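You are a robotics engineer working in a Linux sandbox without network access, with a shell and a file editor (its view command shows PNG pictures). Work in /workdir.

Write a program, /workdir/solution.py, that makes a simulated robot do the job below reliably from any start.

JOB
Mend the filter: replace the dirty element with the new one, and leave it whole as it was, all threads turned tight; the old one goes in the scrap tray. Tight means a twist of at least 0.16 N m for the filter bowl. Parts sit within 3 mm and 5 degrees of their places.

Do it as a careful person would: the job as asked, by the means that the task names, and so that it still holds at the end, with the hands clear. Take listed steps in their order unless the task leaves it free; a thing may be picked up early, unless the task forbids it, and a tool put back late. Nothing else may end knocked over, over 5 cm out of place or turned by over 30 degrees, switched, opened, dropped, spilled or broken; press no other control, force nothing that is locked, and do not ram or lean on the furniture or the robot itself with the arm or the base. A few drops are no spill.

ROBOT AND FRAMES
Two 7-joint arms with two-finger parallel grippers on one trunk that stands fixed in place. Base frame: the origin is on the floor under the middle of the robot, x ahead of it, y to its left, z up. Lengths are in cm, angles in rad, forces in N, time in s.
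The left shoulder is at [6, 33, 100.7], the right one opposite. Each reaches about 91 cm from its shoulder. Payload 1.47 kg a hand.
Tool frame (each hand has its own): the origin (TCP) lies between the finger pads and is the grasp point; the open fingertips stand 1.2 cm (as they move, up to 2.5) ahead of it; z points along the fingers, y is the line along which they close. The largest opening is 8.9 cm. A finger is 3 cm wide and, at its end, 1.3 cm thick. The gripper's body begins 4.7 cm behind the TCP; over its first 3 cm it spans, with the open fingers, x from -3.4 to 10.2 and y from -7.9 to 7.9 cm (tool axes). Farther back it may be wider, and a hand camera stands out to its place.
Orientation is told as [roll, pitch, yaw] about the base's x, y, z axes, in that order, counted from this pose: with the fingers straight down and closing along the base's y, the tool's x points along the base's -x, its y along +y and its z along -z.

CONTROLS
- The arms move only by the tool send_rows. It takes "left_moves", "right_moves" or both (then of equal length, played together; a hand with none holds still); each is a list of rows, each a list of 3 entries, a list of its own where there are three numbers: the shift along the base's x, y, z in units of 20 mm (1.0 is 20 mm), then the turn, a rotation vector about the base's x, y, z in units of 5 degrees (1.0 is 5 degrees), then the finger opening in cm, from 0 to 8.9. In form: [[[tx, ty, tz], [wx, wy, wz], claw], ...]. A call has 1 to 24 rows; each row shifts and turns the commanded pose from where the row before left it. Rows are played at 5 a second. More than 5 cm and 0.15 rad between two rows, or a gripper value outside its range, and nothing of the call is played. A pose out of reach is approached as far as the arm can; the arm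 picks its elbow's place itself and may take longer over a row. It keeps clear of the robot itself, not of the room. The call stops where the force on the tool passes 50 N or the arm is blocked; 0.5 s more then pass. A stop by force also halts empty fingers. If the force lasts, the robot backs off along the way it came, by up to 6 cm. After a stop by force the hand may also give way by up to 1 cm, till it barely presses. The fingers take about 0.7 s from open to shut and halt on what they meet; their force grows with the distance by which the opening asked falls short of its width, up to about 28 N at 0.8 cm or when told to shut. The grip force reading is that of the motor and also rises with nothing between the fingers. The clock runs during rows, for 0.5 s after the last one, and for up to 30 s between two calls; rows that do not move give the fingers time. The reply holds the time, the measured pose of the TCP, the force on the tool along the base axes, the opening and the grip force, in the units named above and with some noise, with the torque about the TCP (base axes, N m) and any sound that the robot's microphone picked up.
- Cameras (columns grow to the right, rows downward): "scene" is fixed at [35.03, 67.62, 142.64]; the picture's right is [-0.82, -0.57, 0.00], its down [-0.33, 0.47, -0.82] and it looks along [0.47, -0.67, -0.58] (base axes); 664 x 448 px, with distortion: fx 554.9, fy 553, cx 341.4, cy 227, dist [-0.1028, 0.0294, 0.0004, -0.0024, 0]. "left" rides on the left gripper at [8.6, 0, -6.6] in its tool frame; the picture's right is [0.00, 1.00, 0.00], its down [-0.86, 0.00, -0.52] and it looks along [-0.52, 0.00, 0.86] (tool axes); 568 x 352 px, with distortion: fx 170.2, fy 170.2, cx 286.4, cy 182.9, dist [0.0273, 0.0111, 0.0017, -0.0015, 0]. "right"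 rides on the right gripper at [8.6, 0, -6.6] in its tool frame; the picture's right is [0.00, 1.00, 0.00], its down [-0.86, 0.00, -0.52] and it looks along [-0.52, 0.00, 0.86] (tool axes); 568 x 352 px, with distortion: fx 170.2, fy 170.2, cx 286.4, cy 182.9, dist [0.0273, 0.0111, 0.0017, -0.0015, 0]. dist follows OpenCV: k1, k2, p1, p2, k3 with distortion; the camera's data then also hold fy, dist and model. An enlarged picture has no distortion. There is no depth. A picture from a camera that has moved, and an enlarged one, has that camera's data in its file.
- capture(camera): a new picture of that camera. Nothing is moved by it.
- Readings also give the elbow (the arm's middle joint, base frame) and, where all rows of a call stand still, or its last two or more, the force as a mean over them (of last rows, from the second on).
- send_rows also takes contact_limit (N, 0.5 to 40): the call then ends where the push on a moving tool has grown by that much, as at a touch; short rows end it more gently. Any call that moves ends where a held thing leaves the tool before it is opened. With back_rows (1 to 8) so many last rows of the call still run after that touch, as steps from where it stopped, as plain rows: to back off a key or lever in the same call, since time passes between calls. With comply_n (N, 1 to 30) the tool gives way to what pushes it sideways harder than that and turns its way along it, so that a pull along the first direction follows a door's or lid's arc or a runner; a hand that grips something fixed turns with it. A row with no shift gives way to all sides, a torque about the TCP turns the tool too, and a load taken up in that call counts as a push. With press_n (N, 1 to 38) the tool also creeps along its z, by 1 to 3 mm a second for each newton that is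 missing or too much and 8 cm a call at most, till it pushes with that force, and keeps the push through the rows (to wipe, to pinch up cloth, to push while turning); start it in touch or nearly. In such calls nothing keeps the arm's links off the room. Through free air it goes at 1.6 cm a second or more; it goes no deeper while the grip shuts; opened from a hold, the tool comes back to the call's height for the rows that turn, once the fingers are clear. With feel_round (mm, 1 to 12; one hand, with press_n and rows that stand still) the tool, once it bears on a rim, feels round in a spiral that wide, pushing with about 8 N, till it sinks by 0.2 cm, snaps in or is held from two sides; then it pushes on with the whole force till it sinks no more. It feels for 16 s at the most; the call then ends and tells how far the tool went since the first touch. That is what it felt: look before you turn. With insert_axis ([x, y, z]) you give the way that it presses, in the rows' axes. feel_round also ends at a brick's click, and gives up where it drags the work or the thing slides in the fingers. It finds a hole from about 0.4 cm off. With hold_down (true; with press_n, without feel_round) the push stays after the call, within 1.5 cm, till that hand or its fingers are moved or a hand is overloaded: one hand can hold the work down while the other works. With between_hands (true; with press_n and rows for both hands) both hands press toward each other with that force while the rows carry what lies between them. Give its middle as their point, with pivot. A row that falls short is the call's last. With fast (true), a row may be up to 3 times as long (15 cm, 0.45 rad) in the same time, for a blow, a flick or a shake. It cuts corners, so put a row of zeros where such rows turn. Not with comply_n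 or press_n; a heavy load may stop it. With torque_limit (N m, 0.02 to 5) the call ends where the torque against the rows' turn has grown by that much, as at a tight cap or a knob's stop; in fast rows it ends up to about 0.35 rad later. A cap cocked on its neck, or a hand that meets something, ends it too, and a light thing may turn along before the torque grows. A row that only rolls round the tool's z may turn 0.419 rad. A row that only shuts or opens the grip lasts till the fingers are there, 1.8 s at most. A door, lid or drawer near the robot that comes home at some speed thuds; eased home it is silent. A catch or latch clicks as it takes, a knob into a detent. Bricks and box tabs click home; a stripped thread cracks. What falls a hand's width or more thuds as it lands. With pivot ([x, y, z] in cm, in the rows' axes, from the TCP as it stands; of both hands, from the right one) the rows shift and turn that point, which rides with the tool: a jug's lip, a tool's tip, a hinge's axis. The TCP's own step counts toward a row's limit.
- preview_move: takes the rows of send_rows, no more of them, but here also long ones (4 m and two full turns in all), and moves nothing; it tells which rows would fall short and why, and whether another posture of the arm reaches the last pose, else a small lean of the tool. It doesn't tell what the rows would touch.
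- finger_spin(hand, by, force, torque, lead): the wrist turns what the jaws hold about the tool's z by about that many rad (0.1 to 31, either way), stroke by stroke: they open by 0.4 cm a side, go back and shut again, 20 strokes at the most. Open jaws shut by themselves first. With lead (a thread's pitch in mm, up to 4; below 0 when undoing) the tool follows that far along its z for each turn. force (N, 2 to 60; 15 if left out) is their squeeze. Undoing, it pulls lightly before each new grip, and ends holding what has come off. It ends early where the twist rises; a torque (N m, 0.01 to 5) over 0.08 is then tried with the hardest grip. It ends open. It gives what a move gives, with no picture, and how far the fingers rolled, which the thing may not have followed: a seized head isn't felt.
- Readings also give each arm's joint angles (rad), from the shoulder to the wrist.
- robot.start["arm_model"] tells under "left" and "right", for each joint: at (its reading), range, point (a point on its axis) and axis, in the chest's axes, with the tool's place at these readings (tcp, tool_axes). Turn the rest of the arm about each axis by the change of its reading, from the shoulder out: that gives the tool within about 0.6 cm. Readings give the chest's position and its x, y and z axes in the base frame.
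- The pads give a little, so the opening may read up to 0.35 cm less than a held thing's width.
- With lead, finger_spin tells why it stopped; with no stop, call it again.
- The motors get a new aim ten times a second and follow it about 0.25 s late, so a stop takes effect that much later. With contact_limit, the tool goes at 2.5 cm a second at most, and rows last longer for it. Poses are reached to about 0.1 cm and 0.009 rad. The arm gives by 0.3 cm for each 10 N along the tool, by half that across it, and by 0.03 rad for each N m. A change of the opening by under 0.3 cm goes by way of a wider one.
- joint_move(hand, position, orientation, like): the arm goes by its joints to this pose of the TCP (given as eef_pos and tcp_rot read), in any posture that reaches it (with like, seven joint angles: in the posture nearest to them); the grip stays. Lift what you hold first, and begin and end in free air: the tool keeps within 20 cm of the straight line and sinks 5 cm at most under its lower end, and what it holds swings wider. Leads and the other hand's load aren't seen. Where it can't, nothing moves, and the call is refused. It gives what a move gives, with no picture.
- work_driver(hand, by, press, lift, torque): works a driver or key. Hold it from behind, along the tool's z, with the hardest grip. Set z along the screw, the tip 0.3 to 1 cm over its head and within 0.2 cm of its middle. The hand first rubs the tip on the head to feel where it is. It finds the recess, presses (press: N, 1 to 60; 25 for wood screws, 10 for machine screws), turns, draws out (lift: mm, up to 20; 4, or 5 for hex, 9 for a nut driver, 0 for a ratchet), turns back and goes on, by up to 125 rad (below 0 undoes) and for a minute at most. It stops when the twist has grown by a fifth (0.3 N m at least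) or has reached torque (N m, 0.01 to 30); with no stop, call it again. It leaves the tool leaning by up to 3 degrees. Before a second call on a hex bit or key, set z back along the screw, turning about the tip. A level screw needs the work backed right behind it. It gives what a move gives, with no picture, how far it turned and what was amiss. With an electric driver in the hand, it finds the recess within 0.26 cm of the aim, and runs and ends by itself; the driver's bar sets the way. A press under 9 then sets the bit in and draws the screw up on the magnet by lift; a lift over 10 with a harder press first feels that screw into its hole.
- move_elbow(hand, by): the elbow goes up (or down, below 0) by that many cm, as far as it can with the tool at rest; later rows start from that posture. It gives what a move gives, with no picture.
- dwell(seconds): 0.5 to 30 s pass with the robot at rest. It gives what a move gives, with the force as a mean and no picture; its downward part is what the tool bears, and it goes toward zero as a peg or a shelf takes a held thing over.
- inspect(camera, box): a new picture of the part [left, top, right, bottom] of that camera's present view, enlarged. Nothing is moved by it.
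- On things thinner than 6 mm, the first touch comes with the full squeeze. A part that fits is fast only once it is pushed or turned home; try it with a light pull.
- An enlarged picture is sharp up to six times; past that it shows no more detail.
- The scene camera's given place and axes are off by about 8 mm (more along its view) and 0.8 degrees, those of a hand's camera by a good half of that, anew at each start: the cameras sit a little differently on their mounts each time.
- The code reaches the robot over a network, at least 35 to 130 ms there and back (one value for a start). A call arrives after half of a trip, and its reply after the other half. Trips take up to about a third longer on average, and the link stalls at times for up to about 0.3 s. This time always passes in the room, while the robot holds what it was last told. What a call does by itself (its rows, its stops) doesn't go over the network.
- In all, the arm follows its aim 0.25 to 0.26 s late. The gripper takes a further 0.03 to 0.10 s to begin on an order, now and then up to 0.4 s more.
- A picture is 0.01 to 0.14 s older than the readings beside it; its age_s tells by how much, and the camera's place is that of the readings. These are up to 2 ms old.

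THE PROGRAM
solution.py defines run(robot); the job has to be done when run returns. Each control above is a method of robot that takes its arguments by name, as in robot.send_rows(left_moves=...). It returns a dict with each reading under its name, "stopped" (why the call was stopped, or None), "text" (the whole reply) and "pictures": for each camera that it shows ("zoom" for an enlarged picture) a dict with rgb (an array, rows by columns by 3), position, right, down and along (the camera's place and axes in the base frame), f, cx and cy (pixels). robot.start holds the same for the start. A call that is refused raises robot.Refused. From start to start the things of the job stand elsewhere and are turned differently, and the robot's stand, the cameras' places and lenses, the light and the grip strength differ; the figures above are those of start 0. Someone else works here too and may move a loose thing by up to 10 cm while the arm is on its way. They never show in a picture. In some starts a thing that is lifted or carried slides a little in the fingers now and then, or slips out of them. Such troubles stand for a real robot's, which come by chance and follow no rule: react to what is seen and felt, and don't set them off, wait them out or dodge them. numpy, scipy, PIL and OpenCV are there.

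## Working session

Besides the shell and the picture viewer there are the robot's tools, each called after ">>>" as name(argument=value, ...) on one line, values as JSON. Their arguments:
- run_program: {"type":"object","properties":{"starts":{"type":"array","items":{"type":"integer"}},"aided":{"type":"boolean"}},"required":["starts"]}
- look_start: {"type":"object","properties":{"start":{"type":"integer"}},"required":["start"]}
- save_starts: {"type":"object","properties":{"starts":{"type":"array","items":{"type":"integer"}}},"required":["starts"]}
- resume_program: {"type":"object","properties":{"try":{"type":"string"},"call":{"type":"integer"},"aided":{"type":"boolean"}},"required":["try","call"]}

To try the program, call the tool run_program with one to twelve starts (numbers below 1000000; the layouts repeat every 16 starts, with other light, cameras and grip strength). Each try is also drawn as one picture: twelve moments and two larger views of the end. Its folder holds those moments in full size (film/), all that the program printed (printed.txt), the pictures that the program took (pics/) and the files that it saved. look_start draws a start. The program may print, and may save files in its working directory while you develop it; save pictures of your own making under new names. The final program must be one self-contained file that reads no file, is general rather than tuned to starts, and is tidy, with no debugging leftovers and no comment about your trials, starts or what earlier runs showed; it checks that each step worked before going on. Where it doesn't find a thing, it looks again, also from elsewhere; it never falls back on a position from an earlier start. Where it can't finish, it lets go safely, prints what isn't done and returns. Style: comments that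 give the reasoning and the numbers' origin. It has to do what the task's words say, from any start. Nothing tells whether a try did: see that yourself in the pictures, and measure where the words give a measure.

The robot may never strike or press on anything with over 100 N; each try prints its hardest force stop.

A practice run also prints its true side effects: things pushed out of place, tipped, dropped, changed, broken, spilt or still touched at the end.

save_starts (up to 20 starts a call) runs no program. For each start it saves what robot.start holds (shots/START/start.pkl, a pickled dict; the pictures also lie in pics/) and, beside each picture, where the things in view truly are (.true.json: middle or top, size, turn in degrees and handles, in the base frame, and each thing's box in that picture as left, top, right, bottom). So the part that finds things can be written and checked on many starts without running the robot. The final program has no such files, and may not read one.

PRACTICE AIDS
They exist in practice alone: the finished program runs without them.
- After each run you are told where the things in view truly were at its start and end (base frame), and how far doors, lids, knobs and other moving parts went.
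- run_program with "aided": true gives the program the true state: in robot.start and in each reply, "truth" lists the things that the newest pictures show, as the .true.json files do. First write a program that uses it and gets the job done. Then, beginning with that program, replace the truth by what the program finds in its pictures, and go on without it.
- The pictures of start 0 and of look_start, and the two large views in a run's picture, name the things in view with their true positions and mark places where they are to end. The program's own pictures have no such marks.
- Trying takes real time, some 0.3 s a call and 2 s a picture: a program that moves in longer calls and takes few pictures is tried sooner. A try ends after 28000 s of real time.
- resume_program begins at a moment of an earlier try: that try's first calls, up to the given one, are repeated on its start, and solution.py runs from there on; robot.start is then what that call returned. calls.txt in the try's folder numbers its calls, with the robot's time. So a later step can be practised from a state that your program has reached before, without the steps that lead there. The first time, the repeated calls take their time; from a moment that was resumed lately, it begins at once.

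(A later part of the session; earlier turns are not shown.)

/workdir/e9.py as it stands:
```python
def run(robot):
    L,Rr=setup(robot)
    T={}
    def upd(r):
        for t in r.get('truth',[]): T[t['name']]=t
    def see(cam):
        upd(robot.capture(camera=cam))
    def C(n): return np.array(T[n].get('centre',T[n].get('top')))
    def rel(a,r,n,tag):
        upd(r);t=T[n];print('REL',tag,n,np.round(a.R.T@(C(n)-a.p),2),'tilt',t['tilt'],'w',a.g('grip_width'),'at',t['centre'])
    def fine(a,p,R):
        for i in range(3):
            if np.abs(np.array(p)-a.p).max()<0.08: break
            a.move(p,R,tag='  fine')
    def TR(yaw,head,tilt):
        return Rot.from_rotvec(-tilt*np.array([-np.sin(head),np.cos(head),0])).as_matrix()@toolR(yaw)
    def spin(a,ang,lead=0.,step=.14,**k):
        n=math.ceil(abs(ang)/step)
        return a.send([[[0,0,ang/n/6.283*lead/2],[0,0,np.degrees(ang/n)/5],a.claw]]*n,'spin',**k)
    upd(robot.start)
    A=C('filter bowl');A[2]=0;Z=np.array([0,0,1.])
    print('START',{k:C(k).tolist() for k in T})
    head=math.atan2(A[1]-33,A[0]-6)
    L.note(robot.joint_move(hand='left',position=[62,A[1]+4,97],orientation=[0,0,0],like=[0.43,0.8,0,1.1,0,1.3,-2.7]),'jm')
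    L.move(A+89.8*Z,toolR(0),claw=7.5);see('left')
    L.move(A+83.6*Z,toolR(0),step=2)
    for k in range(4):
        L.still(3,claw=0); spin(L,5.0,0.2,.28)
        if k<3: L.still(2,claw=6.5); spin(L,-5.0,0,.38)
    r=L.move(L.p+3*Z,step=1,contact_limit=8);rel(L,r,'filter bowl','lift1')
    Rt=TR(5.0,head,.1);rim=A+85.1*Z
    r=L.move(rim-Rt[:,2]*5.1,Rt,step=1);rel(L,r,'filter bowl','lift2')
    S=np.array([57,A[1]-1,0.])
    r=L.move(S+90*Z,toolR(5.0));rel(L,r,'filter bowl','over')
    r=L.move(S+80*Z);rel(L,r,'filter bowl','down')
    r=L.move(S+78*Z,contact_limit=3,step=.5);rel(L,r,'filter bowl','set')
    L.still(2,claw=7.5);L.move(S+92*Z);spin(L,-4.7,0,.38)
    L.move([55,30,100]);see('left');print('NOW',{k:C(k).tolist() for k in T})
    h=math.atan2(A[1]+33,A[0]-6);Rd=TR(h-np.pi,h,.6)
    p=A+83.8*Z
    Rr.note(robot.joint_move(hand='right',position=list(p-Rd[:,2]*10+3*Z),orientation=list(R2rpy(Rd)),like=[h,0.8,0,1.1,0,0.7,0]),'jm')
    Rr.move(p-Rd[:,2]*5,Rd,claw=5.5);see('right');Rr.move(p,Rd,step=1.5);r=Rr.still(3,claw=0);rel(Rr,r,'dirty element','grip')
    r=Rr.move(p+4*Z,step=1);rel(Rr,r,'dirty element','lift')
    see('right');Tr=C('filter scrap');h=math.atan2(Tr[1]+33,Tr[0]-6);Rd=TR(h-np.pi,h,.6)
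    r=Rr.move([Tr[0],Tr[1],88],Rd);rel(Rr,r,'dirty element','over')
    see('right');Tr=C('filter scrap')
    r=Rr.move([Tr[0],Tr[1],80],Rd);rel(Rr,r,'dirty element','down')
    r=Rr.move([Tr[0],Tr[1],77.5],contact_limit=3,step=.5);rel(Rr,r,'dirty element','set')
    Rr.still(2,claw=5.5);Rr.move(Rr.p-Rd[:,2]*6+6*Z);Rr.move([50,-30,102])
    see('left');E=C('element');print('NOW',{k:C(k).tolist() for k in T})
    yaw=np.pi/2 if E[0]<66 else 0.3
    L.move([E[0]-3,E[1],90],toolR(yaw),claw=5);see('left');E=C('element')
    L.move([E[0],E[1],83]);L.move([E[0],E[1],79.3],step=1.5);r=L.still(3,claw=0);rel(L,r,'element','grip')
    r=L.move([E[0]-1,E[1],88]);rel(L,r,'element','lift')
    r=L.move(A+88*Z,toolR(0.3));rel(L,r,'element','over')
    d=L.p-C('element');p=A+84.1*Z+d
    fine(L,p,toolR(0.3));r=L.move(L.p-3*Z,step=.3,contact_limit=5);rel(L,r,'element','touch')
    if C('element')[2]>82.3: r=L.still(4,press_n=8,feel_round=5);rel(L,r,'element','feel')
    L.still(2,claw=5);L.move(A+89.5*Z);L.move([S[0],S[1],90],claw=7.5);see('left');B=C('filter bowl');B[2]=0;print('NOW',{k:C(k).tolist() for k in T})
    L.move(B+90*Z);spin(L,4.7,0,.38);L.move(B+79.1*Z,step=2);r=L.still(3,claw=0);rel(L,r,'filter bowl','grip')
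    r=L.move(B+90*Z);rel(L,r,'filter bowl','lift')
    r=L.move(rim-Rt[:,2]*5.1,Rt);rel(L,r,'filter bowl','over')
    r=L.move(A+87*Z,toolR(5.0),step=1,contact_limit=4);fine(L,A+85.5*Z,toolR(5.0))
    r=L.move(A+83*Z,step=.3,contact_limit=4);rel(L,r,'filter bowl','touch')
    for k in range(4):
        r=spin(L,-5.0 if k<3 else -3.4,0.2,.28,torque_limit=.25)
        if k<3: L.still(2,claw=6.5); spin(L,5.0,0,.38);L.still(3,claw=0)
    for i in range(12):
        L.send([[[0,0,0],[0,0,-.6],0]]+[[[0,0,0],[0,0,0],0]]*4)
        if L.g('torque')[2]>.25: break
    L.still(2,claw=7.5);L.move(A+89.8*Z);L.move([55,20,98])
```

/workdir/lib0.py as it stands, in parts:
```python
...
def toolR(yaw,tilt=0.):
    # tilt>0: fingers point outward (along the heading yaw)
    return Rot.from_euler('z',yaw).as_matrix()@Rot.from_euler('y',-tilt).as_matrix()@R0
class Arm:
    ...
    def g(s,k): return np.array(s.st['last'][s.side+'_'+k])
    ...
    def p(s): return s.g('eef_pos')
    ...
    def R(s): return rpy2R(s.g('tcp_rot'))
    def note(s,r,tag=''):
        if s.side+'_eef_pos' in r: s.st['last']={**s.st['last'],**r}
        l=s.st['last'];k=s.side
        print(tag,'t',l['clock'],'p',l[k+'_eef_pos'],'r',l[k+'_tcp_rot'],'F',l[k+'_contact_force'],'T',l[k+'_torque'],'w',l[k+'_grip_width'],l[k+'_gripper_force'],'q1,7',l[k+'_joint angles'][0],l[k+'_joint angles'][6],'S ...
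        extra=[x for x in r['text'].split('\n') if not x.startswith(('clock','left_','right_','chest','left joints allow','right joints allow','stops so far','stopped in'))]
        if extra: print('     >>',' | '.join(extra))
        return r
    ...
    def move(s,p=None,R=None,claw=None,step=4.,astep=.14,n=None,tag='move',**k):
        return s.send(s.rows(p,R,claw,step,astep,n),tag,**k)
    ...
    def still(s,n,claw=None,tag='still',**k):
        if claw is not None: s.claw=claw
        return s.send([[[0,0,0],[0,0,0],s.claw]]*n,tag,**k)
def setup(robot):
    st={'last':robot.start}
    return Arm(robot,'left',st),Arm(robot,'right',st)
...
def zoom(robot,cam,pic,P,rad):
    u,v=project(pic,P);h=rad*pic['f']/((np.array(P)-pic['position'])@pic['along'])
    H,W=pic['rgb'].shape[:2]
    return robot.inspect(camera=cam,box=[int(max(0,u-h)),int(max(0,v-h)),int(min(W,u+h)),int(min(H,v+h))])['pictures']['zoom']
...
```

>>> run_program(starts=[1,3,11,9], aided=true)

```text
start 1: the program ran to its end; ended at 157 s after 90 calls; force stops 0; side effects: none; picture: runs/012_start1/film.png
truly, at the start (base frame, cm): element middle [69.8, 25.3, 76.5], turned -150.0 degrees; filter bowl middle [68.5, 14.0, 83.0], turned -90.0 degrees; dirty element middle [68.5, 14.0, 82.0], turned -90.0 degrees; filter scrap top [61.0, -12.1, 74.4], turned -73.0 degrees; scrap tray middle [61.0, -12.1, 75.7], turned -73.0 degrees
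truly, at the end (base frame, cm): element middle [68.6, 14.0, 82.0], turned -149.0 degrees; filter bowl middle [68.5, 14.0, 83.0], turned -14.0 degrees; dirty element middle [60.9, -12.2, 76.9], turned -111.0 degrees; filter scrap top [61.1, -12.1, 74.4], turned -73.0 degrees; scrap tray middle [61.1, -12.1, 75.7], turned -73.0 degrees
1,7 0.705 1.895  
still t 119.6 p [68.51, 14.0, 84.03] r [0.0, -0.004, -1.287] F [2.9, 1.3, 1.3] T [-0.04, 0.09, 0.0] w 5.18 28.5 q1,7 0.703 1.887  
spin t 123.8 p [68.5, 14.0, 83.87] r [0.0, -0.005, -0.007] F [1.1, 1.3, 0.9] T [-0.01, 0.05, 0.04] w 5.18 28.1 q1,7 0.099 -2.73  
still t 125.0 p [68.47, 13.98, 83.85] r [0.0, -0.005, -0.007] F [0.0, 0.1, 0.8] T [0.0, 0.03, 0.01] w 6.57 0.2 q1,7 0.099 -2.73  
spin t 128.3 p [68.49, 14.02, 83.82] r [0.0, 0.0, -1.286] F [0.0, -0.7, 0.3] T [0.02, -0.01, -0.01] w 6.57 0.1 q1,7 0.696 1.894  
still t 129.7 p [68.52, 13.93, 83.84] r [0.0, 0.0, -1.288] F [0.0, 0.5, 0.1] T [0.01, 0.01, 0.03] w 5.21 27.8 q1,7 0.695 1.894  
spin t 133.8 p [68.57, 14.0, 83.69] r [0.0, 0.0, -0.007] F [3.3, 1.7, -0.7] T [0.02, 0.02, 0.06] w 5.21 27.9 q1,7 0.094 -2.728  
still t 135.0 p [68.49, 13.93, 83.66] r [0.0, 0.0, -0.009] F [-0.4, 0.1, 0.1] T [0.01, -0.02, -0.02] w 6.46 0.0 q1,7 0.094 -2.73  
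spin t 138.3 p [68.49, 13.89, 83.62] r [0.0, -0.002, -1.291] F [0.4, 0.7, 0.2] T [-0.01, -0.01, -0.01] w 6.46 0.1 q1,7 0.696 1.888  
still t 139.7 p [68.53, 13.91, 83.69] r [0.002, -0.001, -1.288] F [-0.5, 0.7, 2.9] T [-0.04, 0.01, -0.02] w 5.21 27.5 q1,7 0.696 1.892  
spin t 142.8 p [68.49, 14.08, 83.61] r [0.0, -0.004, 1.594] F [1.3, 2.0, 1.9] T [-0.03, 0.05, 0.02] w 5.21 28.5 q1,7 0.309 -1.262  
rows t 144.4 p [68.49, 14.08, 83.61] r [0.0, -0.004, 1.539] F [1.2, 2.6, 3.2] T [0.03, -0.02, 0.07] w 5.21 27.5 q1,7 0.3 -1.309  
rows t 145.9 p [68.49, 14.08, 83.6] r [0.0, -0.004, 1.491] F [1.1, 3.0, 0.3] T [0.0, 0.01, 0.17] w 5.21 27.5 q1,7 0.295 -1.354  
rows t 147.5 p [68.5, 14.08, 83.6] r [0.0, -0.004, 1.441] F [0.3, 2.4, 1.8] T [-0.04, 0.02, 0.17] w 5.21 28.1 q1,7 0.288 -1.398  
rows t 149.0 p [68.5, 14.08, 83.6] r [0.0, -0.004, 1.389] F [-0.1, 3.3, 1.6] T [0.01, 0.02, 0.19] w 5.21 28.4 q1,7 0.281 -1.447  
rows t 150.6 p [68.51, 14.08, 83.6] r [0.0, -0.004, 1.337] F [-0.4, 3.0, 2.2] T [-0.03, -0.03, 0.23] w 5.21 27.8 q1,7 0.272 -1.494  
rows t 152.1 p [68.51, 14.08, 83.6] r [0.0, -0.004, 1.284] F [1.7, 3.4, 1.3] T [-0.01, 0.03, 0.3] w 5.21 27.7 q1,7 0.267 -1.543  
still t 153.3 p [68.47, 13.93, 83.6] r [0.0, -0.003, 1.276] F [0.4, -0.8, 0.3] T [0.03, 0.03, 0.02] w 7.5 0.1 q1,7 0.267 -1.548  
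move t 154.2 p [68.48, 14.04, 89.8] r [0.0, -0.003, 1.276] F [0.9, 0.1, -0.6] T [0.0, 0.03, 0.02] w 7.5 0.0 q1,7 0.262 -1.55  
move t 156.5 p [55.05, 20.04, 98.15] r [0.0, -0.003, 1.276] F [0.1, -0.6, 0.1] T [0.0, -0.03, -0.02] w 7.5 0.1 q1,7 0.201 -1.599

start 3: the program ran to its end; ended at 172 s after 89 calls; force stops 0; side effects: none; picture: runs/012_start3/film.png
truly, at the start (base frame, cm): element middle [74.7, 17.4, 76.5], turned -155.0 degrees; filter bowl middle [68.5, 9.0, 83.0], turned -90.0 degrees; dirty element middle [68.5, 9.0, 82.0], turned -90.0 degrees; filter scrap top [67.0, -20.7, 74.4], turned -95.0 degrees; scrap tray middle [67.0, -20.7, 75.7], turned -95.0 degrees
truly, at the end (base frame, cm): element middle [68.4, 9.0, 82.0], turned -155.0 degrees; filter bowl middle [68.5, 9.0, 83.0], turned -17.0 degrees; dirty element middle [67.1, -20.8, 76.9], turned -113.0 degrees; filter scrap top [67.0, -20.7, 74.4], turned -95.0 degrees; scrap tray middle [67.0, -20.7, 75.7], turned -95.0 degrees
9, 84.21] r [0.005, -0.004, -1.285] F [-1.2, 0.2, -0.6] T [-0.01, -0.02, -0.01] w 5.15 28.4 q1,7 0.742 1.974  
spin t 135.6 p [68.59, 9.01, 84.03] r [0.005, -0.007, -0.009] F [4.1, 3.2, 1.2] T [-0.11, 0.18, 0.04] w 5.15 27.4 q1,7 0.209 -2.676  
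still t 137.2 p [68.58, 9.01, 84.02] r [0.005, -0.005, -0.01] F [0.9, 0.1, 0.6] T [0.0, 0.01, 0.01] w 6.47 0.0 q1,7 0.209 -2.679  
spin t 140.7 p [68.46, 8.83, 83.97] r [0.0, -0.004, -1.288] F [0.2, -0.8, 0.2] T [0.0, -0.02, 0.0] w 6.47 0.1 q1,7 0.721 1.984  
still t 142.3 p [68.56, 8.84, 84.01] r [0.002, -0.006, -1.288] F [0.0, -0.2, 3.0] T [-0.02, 0.06, 0.02] w 5.18 27.6 q1,7 0.719 1.986  
spin t 146.6 p [68.66, 9.0, 83.83] r [0.002, -0.009, -0.01] F [5.0, 1.1, 0.5] T [0.0, 0.09, -0.02] w 5.18 27.3 q1,7 0.208 -2.679  
still t 148.2 p [68.64, 9.0, 83.81] r [0.002, -0.007, -0.01] F [-0.2, 0.3, 0.5] T [0.03, 0.01, -0.01] w 6.46 0.0 q1,7 0.208 -2.681  
spin t 151.8 p [68.5, 8.85, 83.73] r [0.007, -0.003, -1.288] F [-0.4, 0.7, -0.4] T [-0.03, -0.02, 0.06] w 6.46 0.1 q1,7 0.728 1.983  
still t 153.3 p [68.53, 8.9, 83.79] r [0.007, -0.003, -1.288] F [2.7, 1.0, 0.0] T [0.15, -0.14, -0.04] w 5.2 28.1 q1,7 0.724 1.983  
spin t 156.7 p [68.51, 9.09, 83.69] r [0.007, -0.004, 1.592] F [-4.2, 5.4, 3.0] T [-0.05, 0.02, 0.03] w 5.2 27.9 q1,7 0.374 -1.189  
rows t 158.3 p [68.52, 9.09, 83.69] r [0.006, -0.003, 1.541] F [-3.0, 4.5, 2.9] T [-0.06, 0.04, 0.12] w 5.2 28.4 q1,7 0.368 -1.236  
rows t 159.9 p [68.52, 9.09, 83.69] r [0.005, -0.005, 1.487] F [-3.1, 5.0, 2.2] T [-0.02, 0.03, 0.12] w 5.2 27.8 q1,7 0.361 -1.285  
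rows t 161.6 p [68.53, 9.09, 83.68] r [0.005, -0.005, 1.435] F [-2.1, 4.6, 1.8] T [-0.04, -0.01, 0.11] w 5.2 28.0 q1,7 0.356 -1.332  
rows t 163.2 p [68.54, 9.09, 83.68] r [0.005, -0.005, 1.382] F [-3.4, 4.6, 3.0] T [-0.07, 0.03, 0.15] w 5.2 27.8 q1,7 0.349 -1.381  
rows t 164.8 p [68.54, 9.09, 83.68] r [0.005, -0.005, 1.335] F [-1.7, 5.3, 1.3] T [-0.05, 0.01, 0.22] w 5.2 27.9 q1,7 0.344 -1.422  
rows t 166.5 p [68.55, 9.09, 83.68] r [0.005, -0.005, 1.279] F [-1.7, 4.5, 0.7] T [-0.08, 0.0, 0.27] w 5.2 28.2 q1,7 0.337 -1.475  
still t 168.2 p [68.54, 9.1, 83.68] r [0.005, -0.005, 1.279] F [-0.1, -0.1, 0.5] T [-0.02, 0.0, 0.0] w 7.52 0.0 q1,7 0.337 -1.475  
move t 169.3 p [68.43, 8.87, 89.7] r [0.005, -0.005, 1.279] F [0.1, -0.1, 0.4] T [0.03, 0.0, 0.0] w 7.52 0.1 q1,7 0.339 -1.471  
move t 171.7 p [54.89, 19.89, 97.94] r [0.005, -0.005, 1.279] F [-0.3, -0.1, -0.2] T [-0.01, -0.02, 0.02] w 7.52 0.1 q1,7 0.218 -1.592

start 11: the program crashed; ended at 112 s after 66 calls; force stops 0; side effects: filter new is still touched; picture: runs/012_start11/film.png
truly, at the start (base frame, cm): element middle [62.3, 10.6, 76.5], turned -168.0 degrees; filter bowl middle [68.5, -1.0, 83.0], turned -90.0 degrees; dirty element middle [68.5, -1.0, 82.0], turned -90.0 degrees; filter scrap top [70.3, -23.0, 74.4], turned -79.0 degrees
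truly, at the end (base frame, cm): element middle [68.6, -1.0, 82.0], turned 119.0 degrees; filter bowl middle [56.0, -9.0, 78.5], turned -27.0 degrees; dirty element middle [70.4, -23.0, 76.9], turned -108.0 degrees; filter scrap top [70.3, -23.0, 74.4], turned -79.0 degrees; scrap tray middle [70.3, -23.0, 75.7], turned -79.0 degrees; leaflet middle [99.5, 15.1, 87.3], turned -82.0 degrees
7.01, -2.11, 89.95] r [0.005, 0.002, 0.297] F [0.0, -0.9, 0.3] T [-0.01, -0.03, -0.02] w 7.52 0.0 q1,7 0.246 -2.066  
spin t 100.8 p [56.9, -2.11, 89.93] r [-0.002, 0.0, -1.281] F [-0.6, 0.1, 0.0] T [-0.01, 0.02, -0.01] w 7.52 0.0 q1,7 0.829 2.358  
move t 102.5 p [56.97, -2.04, 79.11] r [-0.002, 0.0, -1.288] F [0.3, -0.1, 0.2] T [0.0, -0.02, 0.02] w 7.52 0.1 q1,7 0.812 2.323  
still t 104.4 p [56.95, -2.0, 79.03] r [-0.002, 0.002, -1.288] F [0.3, -0.7, 0.1] T [0.04, 0.02, 0.04] w 0.0 22.6 q1,7 0.812 2.321  
REL grip filter bowl [-6.46 -2.86  0.52] tilt 0 w 0.0 at [56.0, -9.0, 78.5]
move t 105.7 p [56.74, -1.94, 89.99] r [-0.002, 0.0, -1.288] F [-1.0, 0.0, 0.4] T [-0.03, -0.02, 0.02] w 0.0 22.8 q1,7 0.827 2.353  
REL lift filter bowl [-6.57 -2.66 11.5 ] tilt 0 w 0.0 at [56.0, -9.0, 78.5]
move t 106.9 p [68.05, -0.77, 90.19] r [0.073, -0.066, -1.286] F [0.0, 0.1, 0.1] T [0.03, 0.03, 0.0] w 0.0 23.1 q1,7 0.646 2.262  
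REL over filter bowl [ -3.73 -14.71  10.92] tilt 0 w 0.0 at [56.0, -9.0, 78.5]
move t 108.8 p [68.63, -1.06, 87.09] r [0.002, -0.009, -1.283] F [-0.5, 0.5, 0.8] T [0.04, 0.04, 0.03] w 0.0 22.8 q1,7 0.581 2.288  
  fine t 109.6 p [68.66, -1.06, 86.93] r [0.009, -0.004, -1.283] F [0.3, 0.4, 15.3] T [0.14, 0.12, -0.03] w 0.0 22.6 q1,7 0.585 2.29  
  fine t 110.4 p [68.67, -1.07, 86.93] r [0.009, -0.005, -1.284] F [-5.0, 4.4, 32.0] T [0.33, 0.35, 0.06] w 0.0 22.1 q1,7 0.581 2.29  
  fine t 111.7 p [68.73, -1.09, 86.93] r [0.011, -0.002, -1.283] F [0.4, 0.5, 1.0] T [0.01, -0.01, 0.0] w 0.0 23.0 q1,7 0.579 2.293 STOP stopped in row 1 (left hand): the arm was blocked; the commanded pose is now the measured one
Traceback (most recent call last):
  File "solution.py", line 152, in run
    r=L.move(A+87*Z,toolR(5.0),step=1,contact_limit=4);fine(L,A+85.5*Z,toolR(5.0))
                                                       ~~~~^^^^^^^^^^^^^^^^^^^^^^^
  File "solution.py", line 103, in fine
    a.move(p,R,tag='  fine')
    ~~~~~~^^^^^^^^^^^^^^^^^^
  File "solution.py", line 37, in move
    return s.send(s.rows(p,R,claw,step,astep,n),tag,**k)
           ~~~~~~^^^^^^^^^^^^^^^^^^^^^^^^^^^^^^^^^^^^^^^
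  File "solution.py", line 33, in send
    if not k: raise RuntimeError('stopped')
              ^^^^^^^^^^^^^^^^^^^^^^^^^^^^^
RuntimeError: stopped

start 9: the program ran to its end; ended at 168 s after 89 calls; force stops 0; side effects: none; picture: runs/012_start9/film.png
truly, at the start (base frame, cm): element middle [77.0, 27.3, 76.5], turned -43.0 degrees; filter bowl middle [68.5, 4.0, 83.0], turned -90.0 degrees; dirty element middle [68.5, 4.0, 82.0], turned -90.0 degrees; filter scrap top [61.8, -16.1, 74.4], turned -93.0 degrees; scrap tray middle [61.8, -16.1, 75.7], turned -93.0 degrees
truly, at the end (base frame, cm): element middle [83.1, 29.7, 76.5], turned -45.0 degrees; filter bowl middle [68.5, 4.0, 83.0], turned -16.0 degrees; dirty element middle [61.9, -16.0, 76.9], turned -103.0 degrees; filter scrap top [61.8, -16.1, 74.4], turned -93.0 degrees; scrap tray middle [61.8, -16.1, 75.7], turned -93.0 degrees
 [68.52, 3.98, 84.0] r [-0.002, 0.0, -1.283] F [-3.3, 0.5, 0.4] T [0.01, -0.06, 0.01] w 5.15 27.8 q1,7 0.726 2.084  
spin t 133.4 p [68.54, 3.99, 83.84] r [0.0, 0.0, -0.007] F [-3.7, 1.9, 1.2] T [-0.05, -0.03, 0.04] w 5.15 27.7 q1,7 0.305 -2.623  
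still t 134.5 p [68.56, 3.91, 83.84] r [0.0, 0.0, -0.007] F [0.5, -0.3, -0.6] T [0.03, 0.0, 0.01] w 6.5 0.0 q1,7 0.307 -2.625  
spin t 138.1 p [68.57, 3.97, 83.75] r [-0.003, 0.002, -1.286] F [-0.2, 0.1, -0.9] T [-0.03, -0.01, -0.03] w 6.5 0.2 q1,7 0.735 2.073  
still t 139.5 p [68.53, 3.92, 83.82] r [-0.005, 0.0, -1.286] F [-2.6, 0.2, 0.8] T [-0.01, 0.03, 0.0] w 5.19 27.5 q1,7 0.735 2.073  
spin t 143.7 p [68.56, 3.98, 83.67] r [-0.005, 0.0, -0.009] F [2.4, 0.1, -0.6] T [0.03, 0.05, 0.01] w 5.19 27.8 q1,7 0.293 -2.623  
still t 144.8 p [68.48, 4.0, 83.65] r [-0.005, 0.0, -0.011] F [-0.6, 0.1, 0.1] T [0.01, 0.02, 0.04] w 6.46 0.2 q1,7 0.293 -2.621  
spin t 148.5 p [68.57, 3.92, 83.7] r [0.0, -0.002, -1.286] F [0.8, -0.2, -0.2] T [0.02, 0.03, -0.02] w 6.46 0.1 q1,7 0.735 2.073  
still t 150.1 p [68.53, 3.87, 83.73] r [-0.002, -0.003, -1.288] F [0.8, -0.4, 2.3] T [0.0, 0.02, -0.01] w 5.21 27.5 q1,7 0.735 2.072  
spin t 153.2 p [68.51, 4.11, 83.6] r [-0.001, -0.005, 1.592] F [-1.6, 2.0, 3.1] T [0.0, 0.0, 0.02] w 5.21 27.1 q1,7 0.449 -1.122  
rows t 154.9 p [68.52, 4.11, 83.6] r [-0.002, -0.005, 1.54] F [-2.9, 1.0, 3.3] T [-0.03, -0.01, 0.07] w 5.21 27.5 q1,7 0.443 -1.171  
rows t 156.4 p [68.53, 4.11, 83.6] r [0.0, -0.005, 1.492] F [-6.4, 3.9, 3.0] T [0.0, -0.04, 0.09] w 5.21 27.8 q1,7 0.438 -1.215  
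rows t 158.0 p [68.53, 4.11, 83.6] r [0.0, -0.005, 1.442] F [-5.3, 2.8, 1.9] T [-0.06, -0.11, 0.12] w 5.21 27.9 q1,7 0.433 -1.262  
rows t 159.6 p [68.54, 4.11, 83.59] r [0.0, -0.006, 1.387] F [-5.6, 2.9, 4.0] T [-0.05, -0.03, 0.22] w 5.21 27.6 q1,7 0.428 -1.312  
rows t 161.2 p [68.54, 4.11, 83.59] r [0.0, -0.005, 1.341] F [-3.3, 3.2, 3.2] T [-0.09, -0.04, 0.19] w 5.21 28.1 q1,7 0.422 -1.356  
rows t 162.7 p [68.55, 4.1, 83.59] r [0.0, -0.005, 1.288] F [-2.2, 4.0, 4.0] T [-0.08, -0.04, 0.27] w 5.21 27.9 q1,7 0.417 -1.405  
still t 164.5 p [68.54, 4.11, 83.59] r [-0.002, -0.005, 1.288] F [-0.2, -0.2, -0.3] T [-0.01, -0.01, -0.01] w 7.51 0.0 q1,7 0.417 -1.405  
move t 165.7 p [68.47, 3.93, 89.78] r [-0.001, -0.004, 1.279] F [-0.4, 0.1, 0.9] T [0.01, -0.03, 0.02] w 7.51 0.0 q1,7 0.417 -1.412  
move t 167.6 p [54.99, 19.92, 98.13] r [-0.004, 0.002, 1.279] F [-0.5, 0.4, 0.6] T [0.0, 0.04, 0.03] w 7.51 0.0 q1,7 0.241 -1.6
```

```bash
cd /workdir; ls runs
```

```text
002_start0
003_start0
004_start0
005_start0
006_start0
007_start0
008_start0
009_start0
010_start0
011_start0
012_start1
012_start11
012_start3
012_start9
```

```bash
cd /workdir; for s in 9 11; do echo == $s; grep -E "^(REL|NOW)" runs/012_start$s/printed.txt | cut -c1-150; done; for s in 1 3; do echo == $s; grep -E "^(REL)" runs/012_start$s/printed.txt | cut -c5-62 | paste - - ; done; grep -n "reach" runs/012_start*/printed.txt | cut -c1-250; grep -B7 "REL grip element" runs/012_start9/printed.txt | cut -c1-80
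```

```text
== 9
REL lift1 filter bowl [-0.05  0.02  0.45] tilt 0 w 5.21 at [68.5, 4.0, 86.6]
REL lift2 filter bowl [-0.13  0.01  0.38] tilt 6 w 5.21 at [68.1, 4.1, 89.9]
REL over filter bowl [-0.09  0.02  0.35] tilt 0 w 5.21 at [56.9, 2.9, 89.5]
REL down filter bowl [-0.05 -0.01  0.42] tilt 0 w 5.21 at [57.3, 3.0, 79.7]
REL set filter bowl [-0.05 -0.    0.44] tilt 0 w 5.21 at [57.1, 3.0, 78.5]
NOW {'element': [77.0, 27.3, 76.5], 'filter bowl': [57.1, 3.0, 78.5], 'dirty element': [68.5, 4.0, 82.0], 'filter scrap': [61.8, -16.1, 74.4], 'scrap 
REL grip dirty element [-0.88 -0.04  1.63] tilt 0 w 3.07 at [68.5, 4.1, 82.0]
REL lift dirty element [-0.95  0.    1.6 ] tilt 0 w 3.07 at [68.6, 4.0, 86.0]
REL over dirty element [-0.88  0.02  1.61] tilt 1 w 3.07 at [62.0, -16.0, 86.0]
REL down dirty element [-0.86 -0.02  1.58] tilt 0 w 3.07 at [61.8, -16.2, 78.1]
REL set dirty element [-0.91 -0.02  1.61] tilt 0 w 3.07 at [61.9, -16.0, 76.9]
NOW {'element': [77.0, 27.3, 76.5], 'filter bowl': [57.1, 3.0, 78.5], 'dirty element': [61.9, -16.0, 76.9], 'filter scrap': [61.8, -16.1, 74.4], 'scra
REL grip element [-6.58  0.48  2.76] tilt 0 w 0.0 at [83.1, 29.7, 76.5]
REL lift element [-7.49  0.13 11.32] tilt 0 w 0.0 at [83.1, 29.7, 76.5]
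REL over element [-21.57  20.22  11.54] tilt 0 w 0.0 at [83.1, 29.7, 76.5]
REL touch element [-37.87  34.86  14.2 ] tilt 0 w 0.0 at [83.1, 29.7, 76.5]
NOW {'element': [83.1, 29.7, 76.5], 'filter bowl': [57.1, 3.0, 78.5], 'dirty element': [61.9, -16.0, 76.9], 'filter scrap': [61.8, -16.1, 74.4], 'scra
REL grip filter bowl [-0.05  0.01  0.51] tilt 0 w 5.19 at [57.2, 3.0, 78.5]
REL lift filter bowl [-0.04 -0.05  0.5 ] tilt 0 w 5.19 at [56.9, 3.0, 89.5]
REL over filter bowl [-0.06  0.02  0.46] tilt 6 w 5.19 at [68.1, 3.8, 89.5]
REL touch filter bowl [-0.05  0.01  0.52] tilt 0 w 5.19 at [68.5, 4.0, 83.6]
== 11
REL lift1 filter bowl [0.12 0.05 0.73] tilt 0 w 5.25 at [68.6, -0.9, 86.6]
REL lift2 filter bowl [ 0.16 -0.03  0.77] tilt 6 w 5.25 at [68.0, -0.8, 89.4]
REL over filter bowl [ 0.09 -0.02  0.71] tilt 0 w 5.25 at [57.1, -1.8, 89.3]
REL down filter bowl [0.13 0.01 0.76] tilt 0 w 5.25 at [56.9, -2.0, 79.3]
REL set filter bowl [0.12 0.02 0.76] tilt 0 w 5.25 at [57.0, -2.0, 78.5]
NOW {'element': [62.3, 10.6, 76.5], 'filter bowl': [56.9, -2.0, 78.5], 'dirty element': [68.5, -1.0, 82.0], 'filter scrap': [70.3, -23.0, 74.4], 'scra
REL grip dirty element [-0.98  0.03  1.57] tilt 0 w 3.06 at [68.5, -1.0, 82.0]
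REL lift dirty element [-0.98  0.05  1.54] tilt 0 w 3.06 at [68.6, -1.0, 85.9]
REL over dirty element [-0.92  0.02  1.59] tilt 0 w 3.06 at [70.5, -22.9, 86.3]
REL down dirty element [-1.   -0.03  1.59] tilt 0 w 3.06 at [70.3, -23.1, 78.1]
REL set dirty element [-1.   -0.06  1.58] tilt 0 w 3.06 at [70.4, -23.0, 76.9]
NOW {'element': [62.3, 10.6, 76.5], 'filter bowl': [56.9, -2.0, 78.5], 'dirty element': [70.4, -23.0, 76.9], 'filter scrap': [70.3, -23.0, 74.4], 'scr
REL grip element [-0.01  0.    2.88] tilt 0 w 3.03 at [62.3, 10.6, 76.5]
REL lift element [-0.07 -0.01  2.86] tilt 0 w 3.03 at [61.2, 10.8, 85.1]
REL over element [-0.02 -0.04  2.84] tilt 1 w 3.03 at [68.7, -1.2, 85.2]
REL touch element [-0.07  0.01  2.87] tilt 0 w 3.03 at [68.5, -0.9, 82.0]
NOW {'element': [68.5, -0.9, 82.0], 'filter bowl': [56.9, -2.0, 78.5], 'dirty element': [70.4, -23.0, 76.9], 'filter scrap': [70.3, -23.0, 74.4], 'scr
REL grip filter bowl [-6.46 -2.86  0.52] tilt 0 w 0.0 at [56.0, -9.0, 78.5]
REL lift filter bowl [-6.57 -2.66 11.5 ] tilt 0 w 0.0 at [56.0, -9.0, 78.5]
REL over filter bowl [ -3.73 -14.71  10.92] tilt 0 w 0.0 at [56.0, -9.0, 78.5]
== 1
lift1 filter bowl [-0.02 -0.02  0.51] tilt 0 w 5.2 at [68.	lift2 filter bowl [-0.03  0.01  0.52] tilt 6 w 5.2 at [68.
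over filter bowl [0.   0.05 0.44] tilt 0 w 5.2 at [57.2, 1	down filter bowl [ 0.02 -0.05  0.87] tilt 0 w 5.17 at [56.
set filter bowl [0.02 0.01 0.86] tilt 0 w 5.17 at [56.9, 1	grip dirty element [-0.97  0.02  1.48] tilt 0 w 3.08 at [6
lift dirty element [-0.95 -0.01  1.52] tilt 0 w 3.08 at [6	over dirty element [-0.98 -0.04  1.4 ] tilt 1 w 2.99 at [6
down dirty element [-1.07  0.01  1.46] tilt 0 w 2.99 at [6	set dirty element [-0.97 -0.03  1.46] tilt 0 w 2.99 at [60
grip element [-0.12  0.03  2.99] tilt 0 w 3.01 at [69.8, 2	lift element [-0.16 -0.05  3.01] tilt 0 w 3.01 at [69.0, 2
over element [-0.14 -0.06  2.93] tilt 0 w 3.01 at [68.7, 1	touch element [-0.17 -0.04  3.  ] tilt 0 w 3.01 at [68.6, 
grip filter bowl [-0.07 -0.01  0.61] tilt 0 w 5.16 at [56.	lift filter bowl [-0.09 -0.03  0.55] tilt 0 w 5.16 at [57.
over filter bowl [-0.06 -0.02  0.54] tilt 5 w 5.16 at [68.	touch filter bowl [-0.08  0.01  0.62] tilt 0 w 5.16 at [68
== 3
lift1 filter bowl [0.07 0.05 0.56] tilt 0 w 5.22 at [68.5,	lift2 filter bowl [ 0.02 -0.02  0.57] tilt 5 w 5.22 at [68
over filter bowl [0.01 0.01 0.5 ] tilt 0 w 5.22 at [57.0, 	down filter bowl [0.08 0.03 0.56] tilt 0 w 5.22 at [56.9, 
set filter bowl [0.02 0.   0.54] tilt 0 w 5.22 at [57.1, 8	grip dirty element [-1.03 -0.02  1.39] tilt 0 w 3.07 at [6
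lift dirty element [-1.06 -0.02  1.32] tilt 0 w 3.07 at [6	over dirty element [-1.03  0.01  1.38] tilt 1 w 3.07 at [6
down dirty element [-1.04 -0.    1.41] tilt 1 w 3.07 at [6	set dirty element [-1.07 -0.06  1.41] tilt 1 w 3.07 at [67
grip element [ 0.02 -0.04  2.66] tilt 0 w 3.05 at [74.7, 1	lift element [0.02 0.02 2.58] tilt 0 w 3.05 at [73.7, 17.4
over element [0.03 0.04 2.54] tilt 0 w 3.05 at [68.5, 9.2,	touch element [0.05 0.06 2.55] tilt 0 w 3.03 at [68.5, 9.0
feel element [0.04 0.03 2.6 ] tilt 1 w 3.03 at [68.4, 9.0,	grip filter bowl [ 0.06 -0.01  0.69] tilt 0 w 5.21 at [57.
lift filter bowl [0.04 0.01 0.67] tilt 0 w 5.21 at [56.9, 	over filter bowl [0.04 0.   0.71] tilt 5 w 5.21 at [67.9, 
touch filter bowl [0.   0.   0.73] tilt 0 w 5.21 at [68.5,	
runs/012_start9/printed.txt:61:     >> left hand out of reach, approached as far as the arm can: row 6 (row 6: the arm is stretched; short by 1.0 cm and 0.0 rad)
runs/012_start9/printed.txt:63:     >> left hand out of reach, approached as far as the arm can: row 1 (row 1: the arm is stretched; short by 2.5 cm and 0.0 rad)
runs/012_start9/printed.txt:65:     >> left hand out of reach, approached as far as the arm can: row 1 (row 1: the arm is stretched; short by 2.5 cm and 0.0 rad)
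move t 79.3 p [58.45, -17.37, 89.83] r [-0.002, 0.595, -2.845] F [0.6, -0.3, -0.
move t 81.6 p [50.38, -29.62, 101.9] r [-0.004, 0.6, -2.843] F [0.2, -0.1, 0.2] 
NOW {'element': [77.0, 27.3, 76.5], 'filter bowl': [57.1, 3.0, 78.5], 'dirty ele
move t 84.2 p [74.0, 27.46, 90.02] r [0.0, -0.002, 0.3] F [-0.9, -0.9, -1.4] T [
move t 85.4 p [77.01, 27.03, 83.16] r [0.0, 0.0, 0.3] F [0.3, -0.3, -0.6] T [0.0
move t 86.6 p [76.96, 27.29, 79.41] r [0.0, -0.004, 0.3] F [0.2, -0.2, 1.3] T [0
still t 88.9 p [76.95, 27.29, 79.25] r [0.0, -0.002, 0.3] F [-0.1, 0.6, -0.1] T 
REL grip element [-6.58  0.48  2.76] tilt 0 w 0.0 at [83.1, 29.7, 76.5]
```

```bash
cd /workdir; python3 - <<'E'
s=open('e9.py').read()
s=s.replace("def run(robot):\n    L,Rr=setup(robot)\n","""import sys,traceback
def run(robot):
    out=sys.stdout;sys.stdout=open('log.txt','w');D=[]
    try: run2(robot,D,out)
    except Exception as e: traceback.print_exc(file=sys.stdout);print('FAIL',repr(e),file=out)
    pickle.dump(D,open('data.pkl','wb'));sys.stdout.close();sys.stdout=out
def run2(robot,D,out):
    L,Rr=setup(robot)
    def snap(a,tag,P=None,rad=5):
        r=robot.capture(camera=a.side);upd(r);pic=r['pictures'][a.side]
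        z=zoom(robot,a.side,pic,P,rad) if P is not None else None
        D.append(dict(tag=tag,side=a.side,p=a.p,R=a.R,w=a.g('grip_width'),wide=pic,zoom=z,truth=dict(T),seen=[t['name'] for t in r['truth']]))
    last={}
""")
s=s.replace("'at',t['centre'])\n","""'at',t['centre'])
        v=a.R.T@(C(n)-a.p)
        if tag not in('grip','lift1') and (np.linalg.norm(v-last[n][0])>.2 or r['stopped'] and 'force' not in r['stopped']):
            print('SLID',n,tag,np.round(v-last[n][0],1),t['tilt'],t['centre'],a.g('grip_width'),r['stopped'],file=out)
        last[n]=(v,t['tilt'])
        if a.g('grip_width')<1:
            print([x for x in r['text'].split('\\n') if not x.startswith(('left_','right_','chest'))][1:],file=out)
            r=robot.dwell(seconds=3);a.move([55,a.p[1],98],toolR(.3 if a is L else -2.6));snap(a,'lost');see('scene');print('LOST',T[n],file=out);raise RuntimeError('lost')
""")
s=s.replace("""    L.note(robot.joint_move(hand='left',position=[62,A[1]+4,97],orientation=[0,0,0],like=[0.43,0.8,0,1.1,0,1.3,-2.7]),'jm')
    L.move(A+89.8*Z,toolR(0),claw=7.5);see('left')
""","""    L.note(robot.joint_move(hand='left',position=[57,22,106],orientation=[0,0,0.1],like=[0.3,0.4,0,1.2,0,1.4,-2.7]),'jm');snap(L,'survey0')
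    L.move([57,0,106],toolR(0));snap(L,'survey1')
    L.move(A+[-5,2,95],toolR(0),claw=8.9);snap(L,'cal0',A+83*Z,6)
    spin(L,1.7,0,.38);L.move(A+[0,0,90]);snap(L,'cal1',A+83*Z,6)
    spin(L,1.7,0,.38);snap(L,'cal2',A+83*Z,6)
    spin(L,1.6,0,.38);snap(L,'cal3',A+83*Z,6)
    spin(L,-5.0,0,.38);L.move(A+89.8*Z,toolR(0),claw=7.5)
""")
s=s.replace("r=L.move(S+80*Z);","snap(L,'bowl_in_hand',L.p+L.R[:,2]*1.5,6);r=L.move(S+80*Z);")
s=s.replace("see('right');Rr.move(p,Rd","snap(Rr,'dirty',A+82*Z,4);Rr.move(p,Rd")
s=s.replace("    see('right');Tr=C('filter scrap')\n","    snap(Rr,'over_tray');Tr=C('filter scrap')\n")
s=s.replace("Rr.move([50,-30,102])","snap(Rr,'in_tray',C('dirty element'),5);Rr.move([50,-30,102])")
s=s.replace("""    L.move([E[0],E[1],83]);L.move([E[0],E[1],79.3],step=1.5);""","""    for i in range(3):
        E=C('element');E[2]=0;d=np.hypot(E[0]-6,E[1]-33);tl=max(0,(d-70)/22);Re=TR(yaw,math.atan2(E[1]-33,E[0]-6),tl)
        upd(L.move(E+83*Z,Re));snap(L,'element',E+76.5*Z,4)
        if np.linalg.norm(C('element')[:2]-E[:2])>.5: print('MOVED element',E,C('element'),'hand',L.p,file=out);L.move(L.p+[-3,0,6]);continue
        upd(L.move(E+79.3*Z,step=1.5,contact_limit=5))
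        if np.linalg.norm(C('element')[:2]-E[:2])>.5: print('MOVED late element',E,C('element'),'hand',L.p,file=out);L.move(L.p+[-3,0,9]);continue
        break
    """)
s=s.replace("r=L.move(A+88*Z,toolR(0.3));rel(L,r,'element','over')","Re=TR(0.3,head,tl);r=L.move(A+88*Z,Rot.from_euler('z',0.3-yaw).as_matrix()@L.R if tl else toolR(.3));rel(L,r,'element','over');snap(L,'el_in_hand',C('element'),4.5)")
s=s.replace("fine(L,p,toolR(0.3))","fine(L,p,L.R)")
s=s.replace("L.move(A+89.5*Z);","L.move(A+89.5*Z,toolR(.3));snap(L,'el_seated',A+82*Z,4);")
s=s.replace("L.move(B+90*Z);spin(L,4.7,0,.38);L.move(B+79.1*Z,step=2);","""L.move(B+90*Z);spin(L,4.7,0,.38)
    for i in range(3):
        B=C('filter bowl');B[2]=0
        L.move(B+90*Z);upd(L.move(B+86*Z));snap(L,'bowl',B+79*Z,6)
        if np.linalg.norm(C('filter bowl')[:2]-B[:2])>.5: print('MOVED bowl',B,C('filter bowl'),'hand',L.p,file=out);L.move(L.p+[0,0,4]);continue
        upd(L.move(B+79.1*Z,step=2,contact_limit=5))
        if np.linalg.norm(C('filter bowl')[:2]-B[:2])>.5: print('MOVED late bowl',B,C('filter bowl'),'hand',L.p,file=out);L.move(L.p+[0,0,11]);continue
        break
    """)
s=s[:s.index("    for k in range(4):\n        r=spin(L,-5.0 if")]+"    L.still(2,claw=7.5);L.move(A+89.8*Z)\n"
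open('e10.py','w').write(s)
E
cat lib0.py e10.py > solution.py; python3 -m py_compile solution.py
```

```text
(no output)
```

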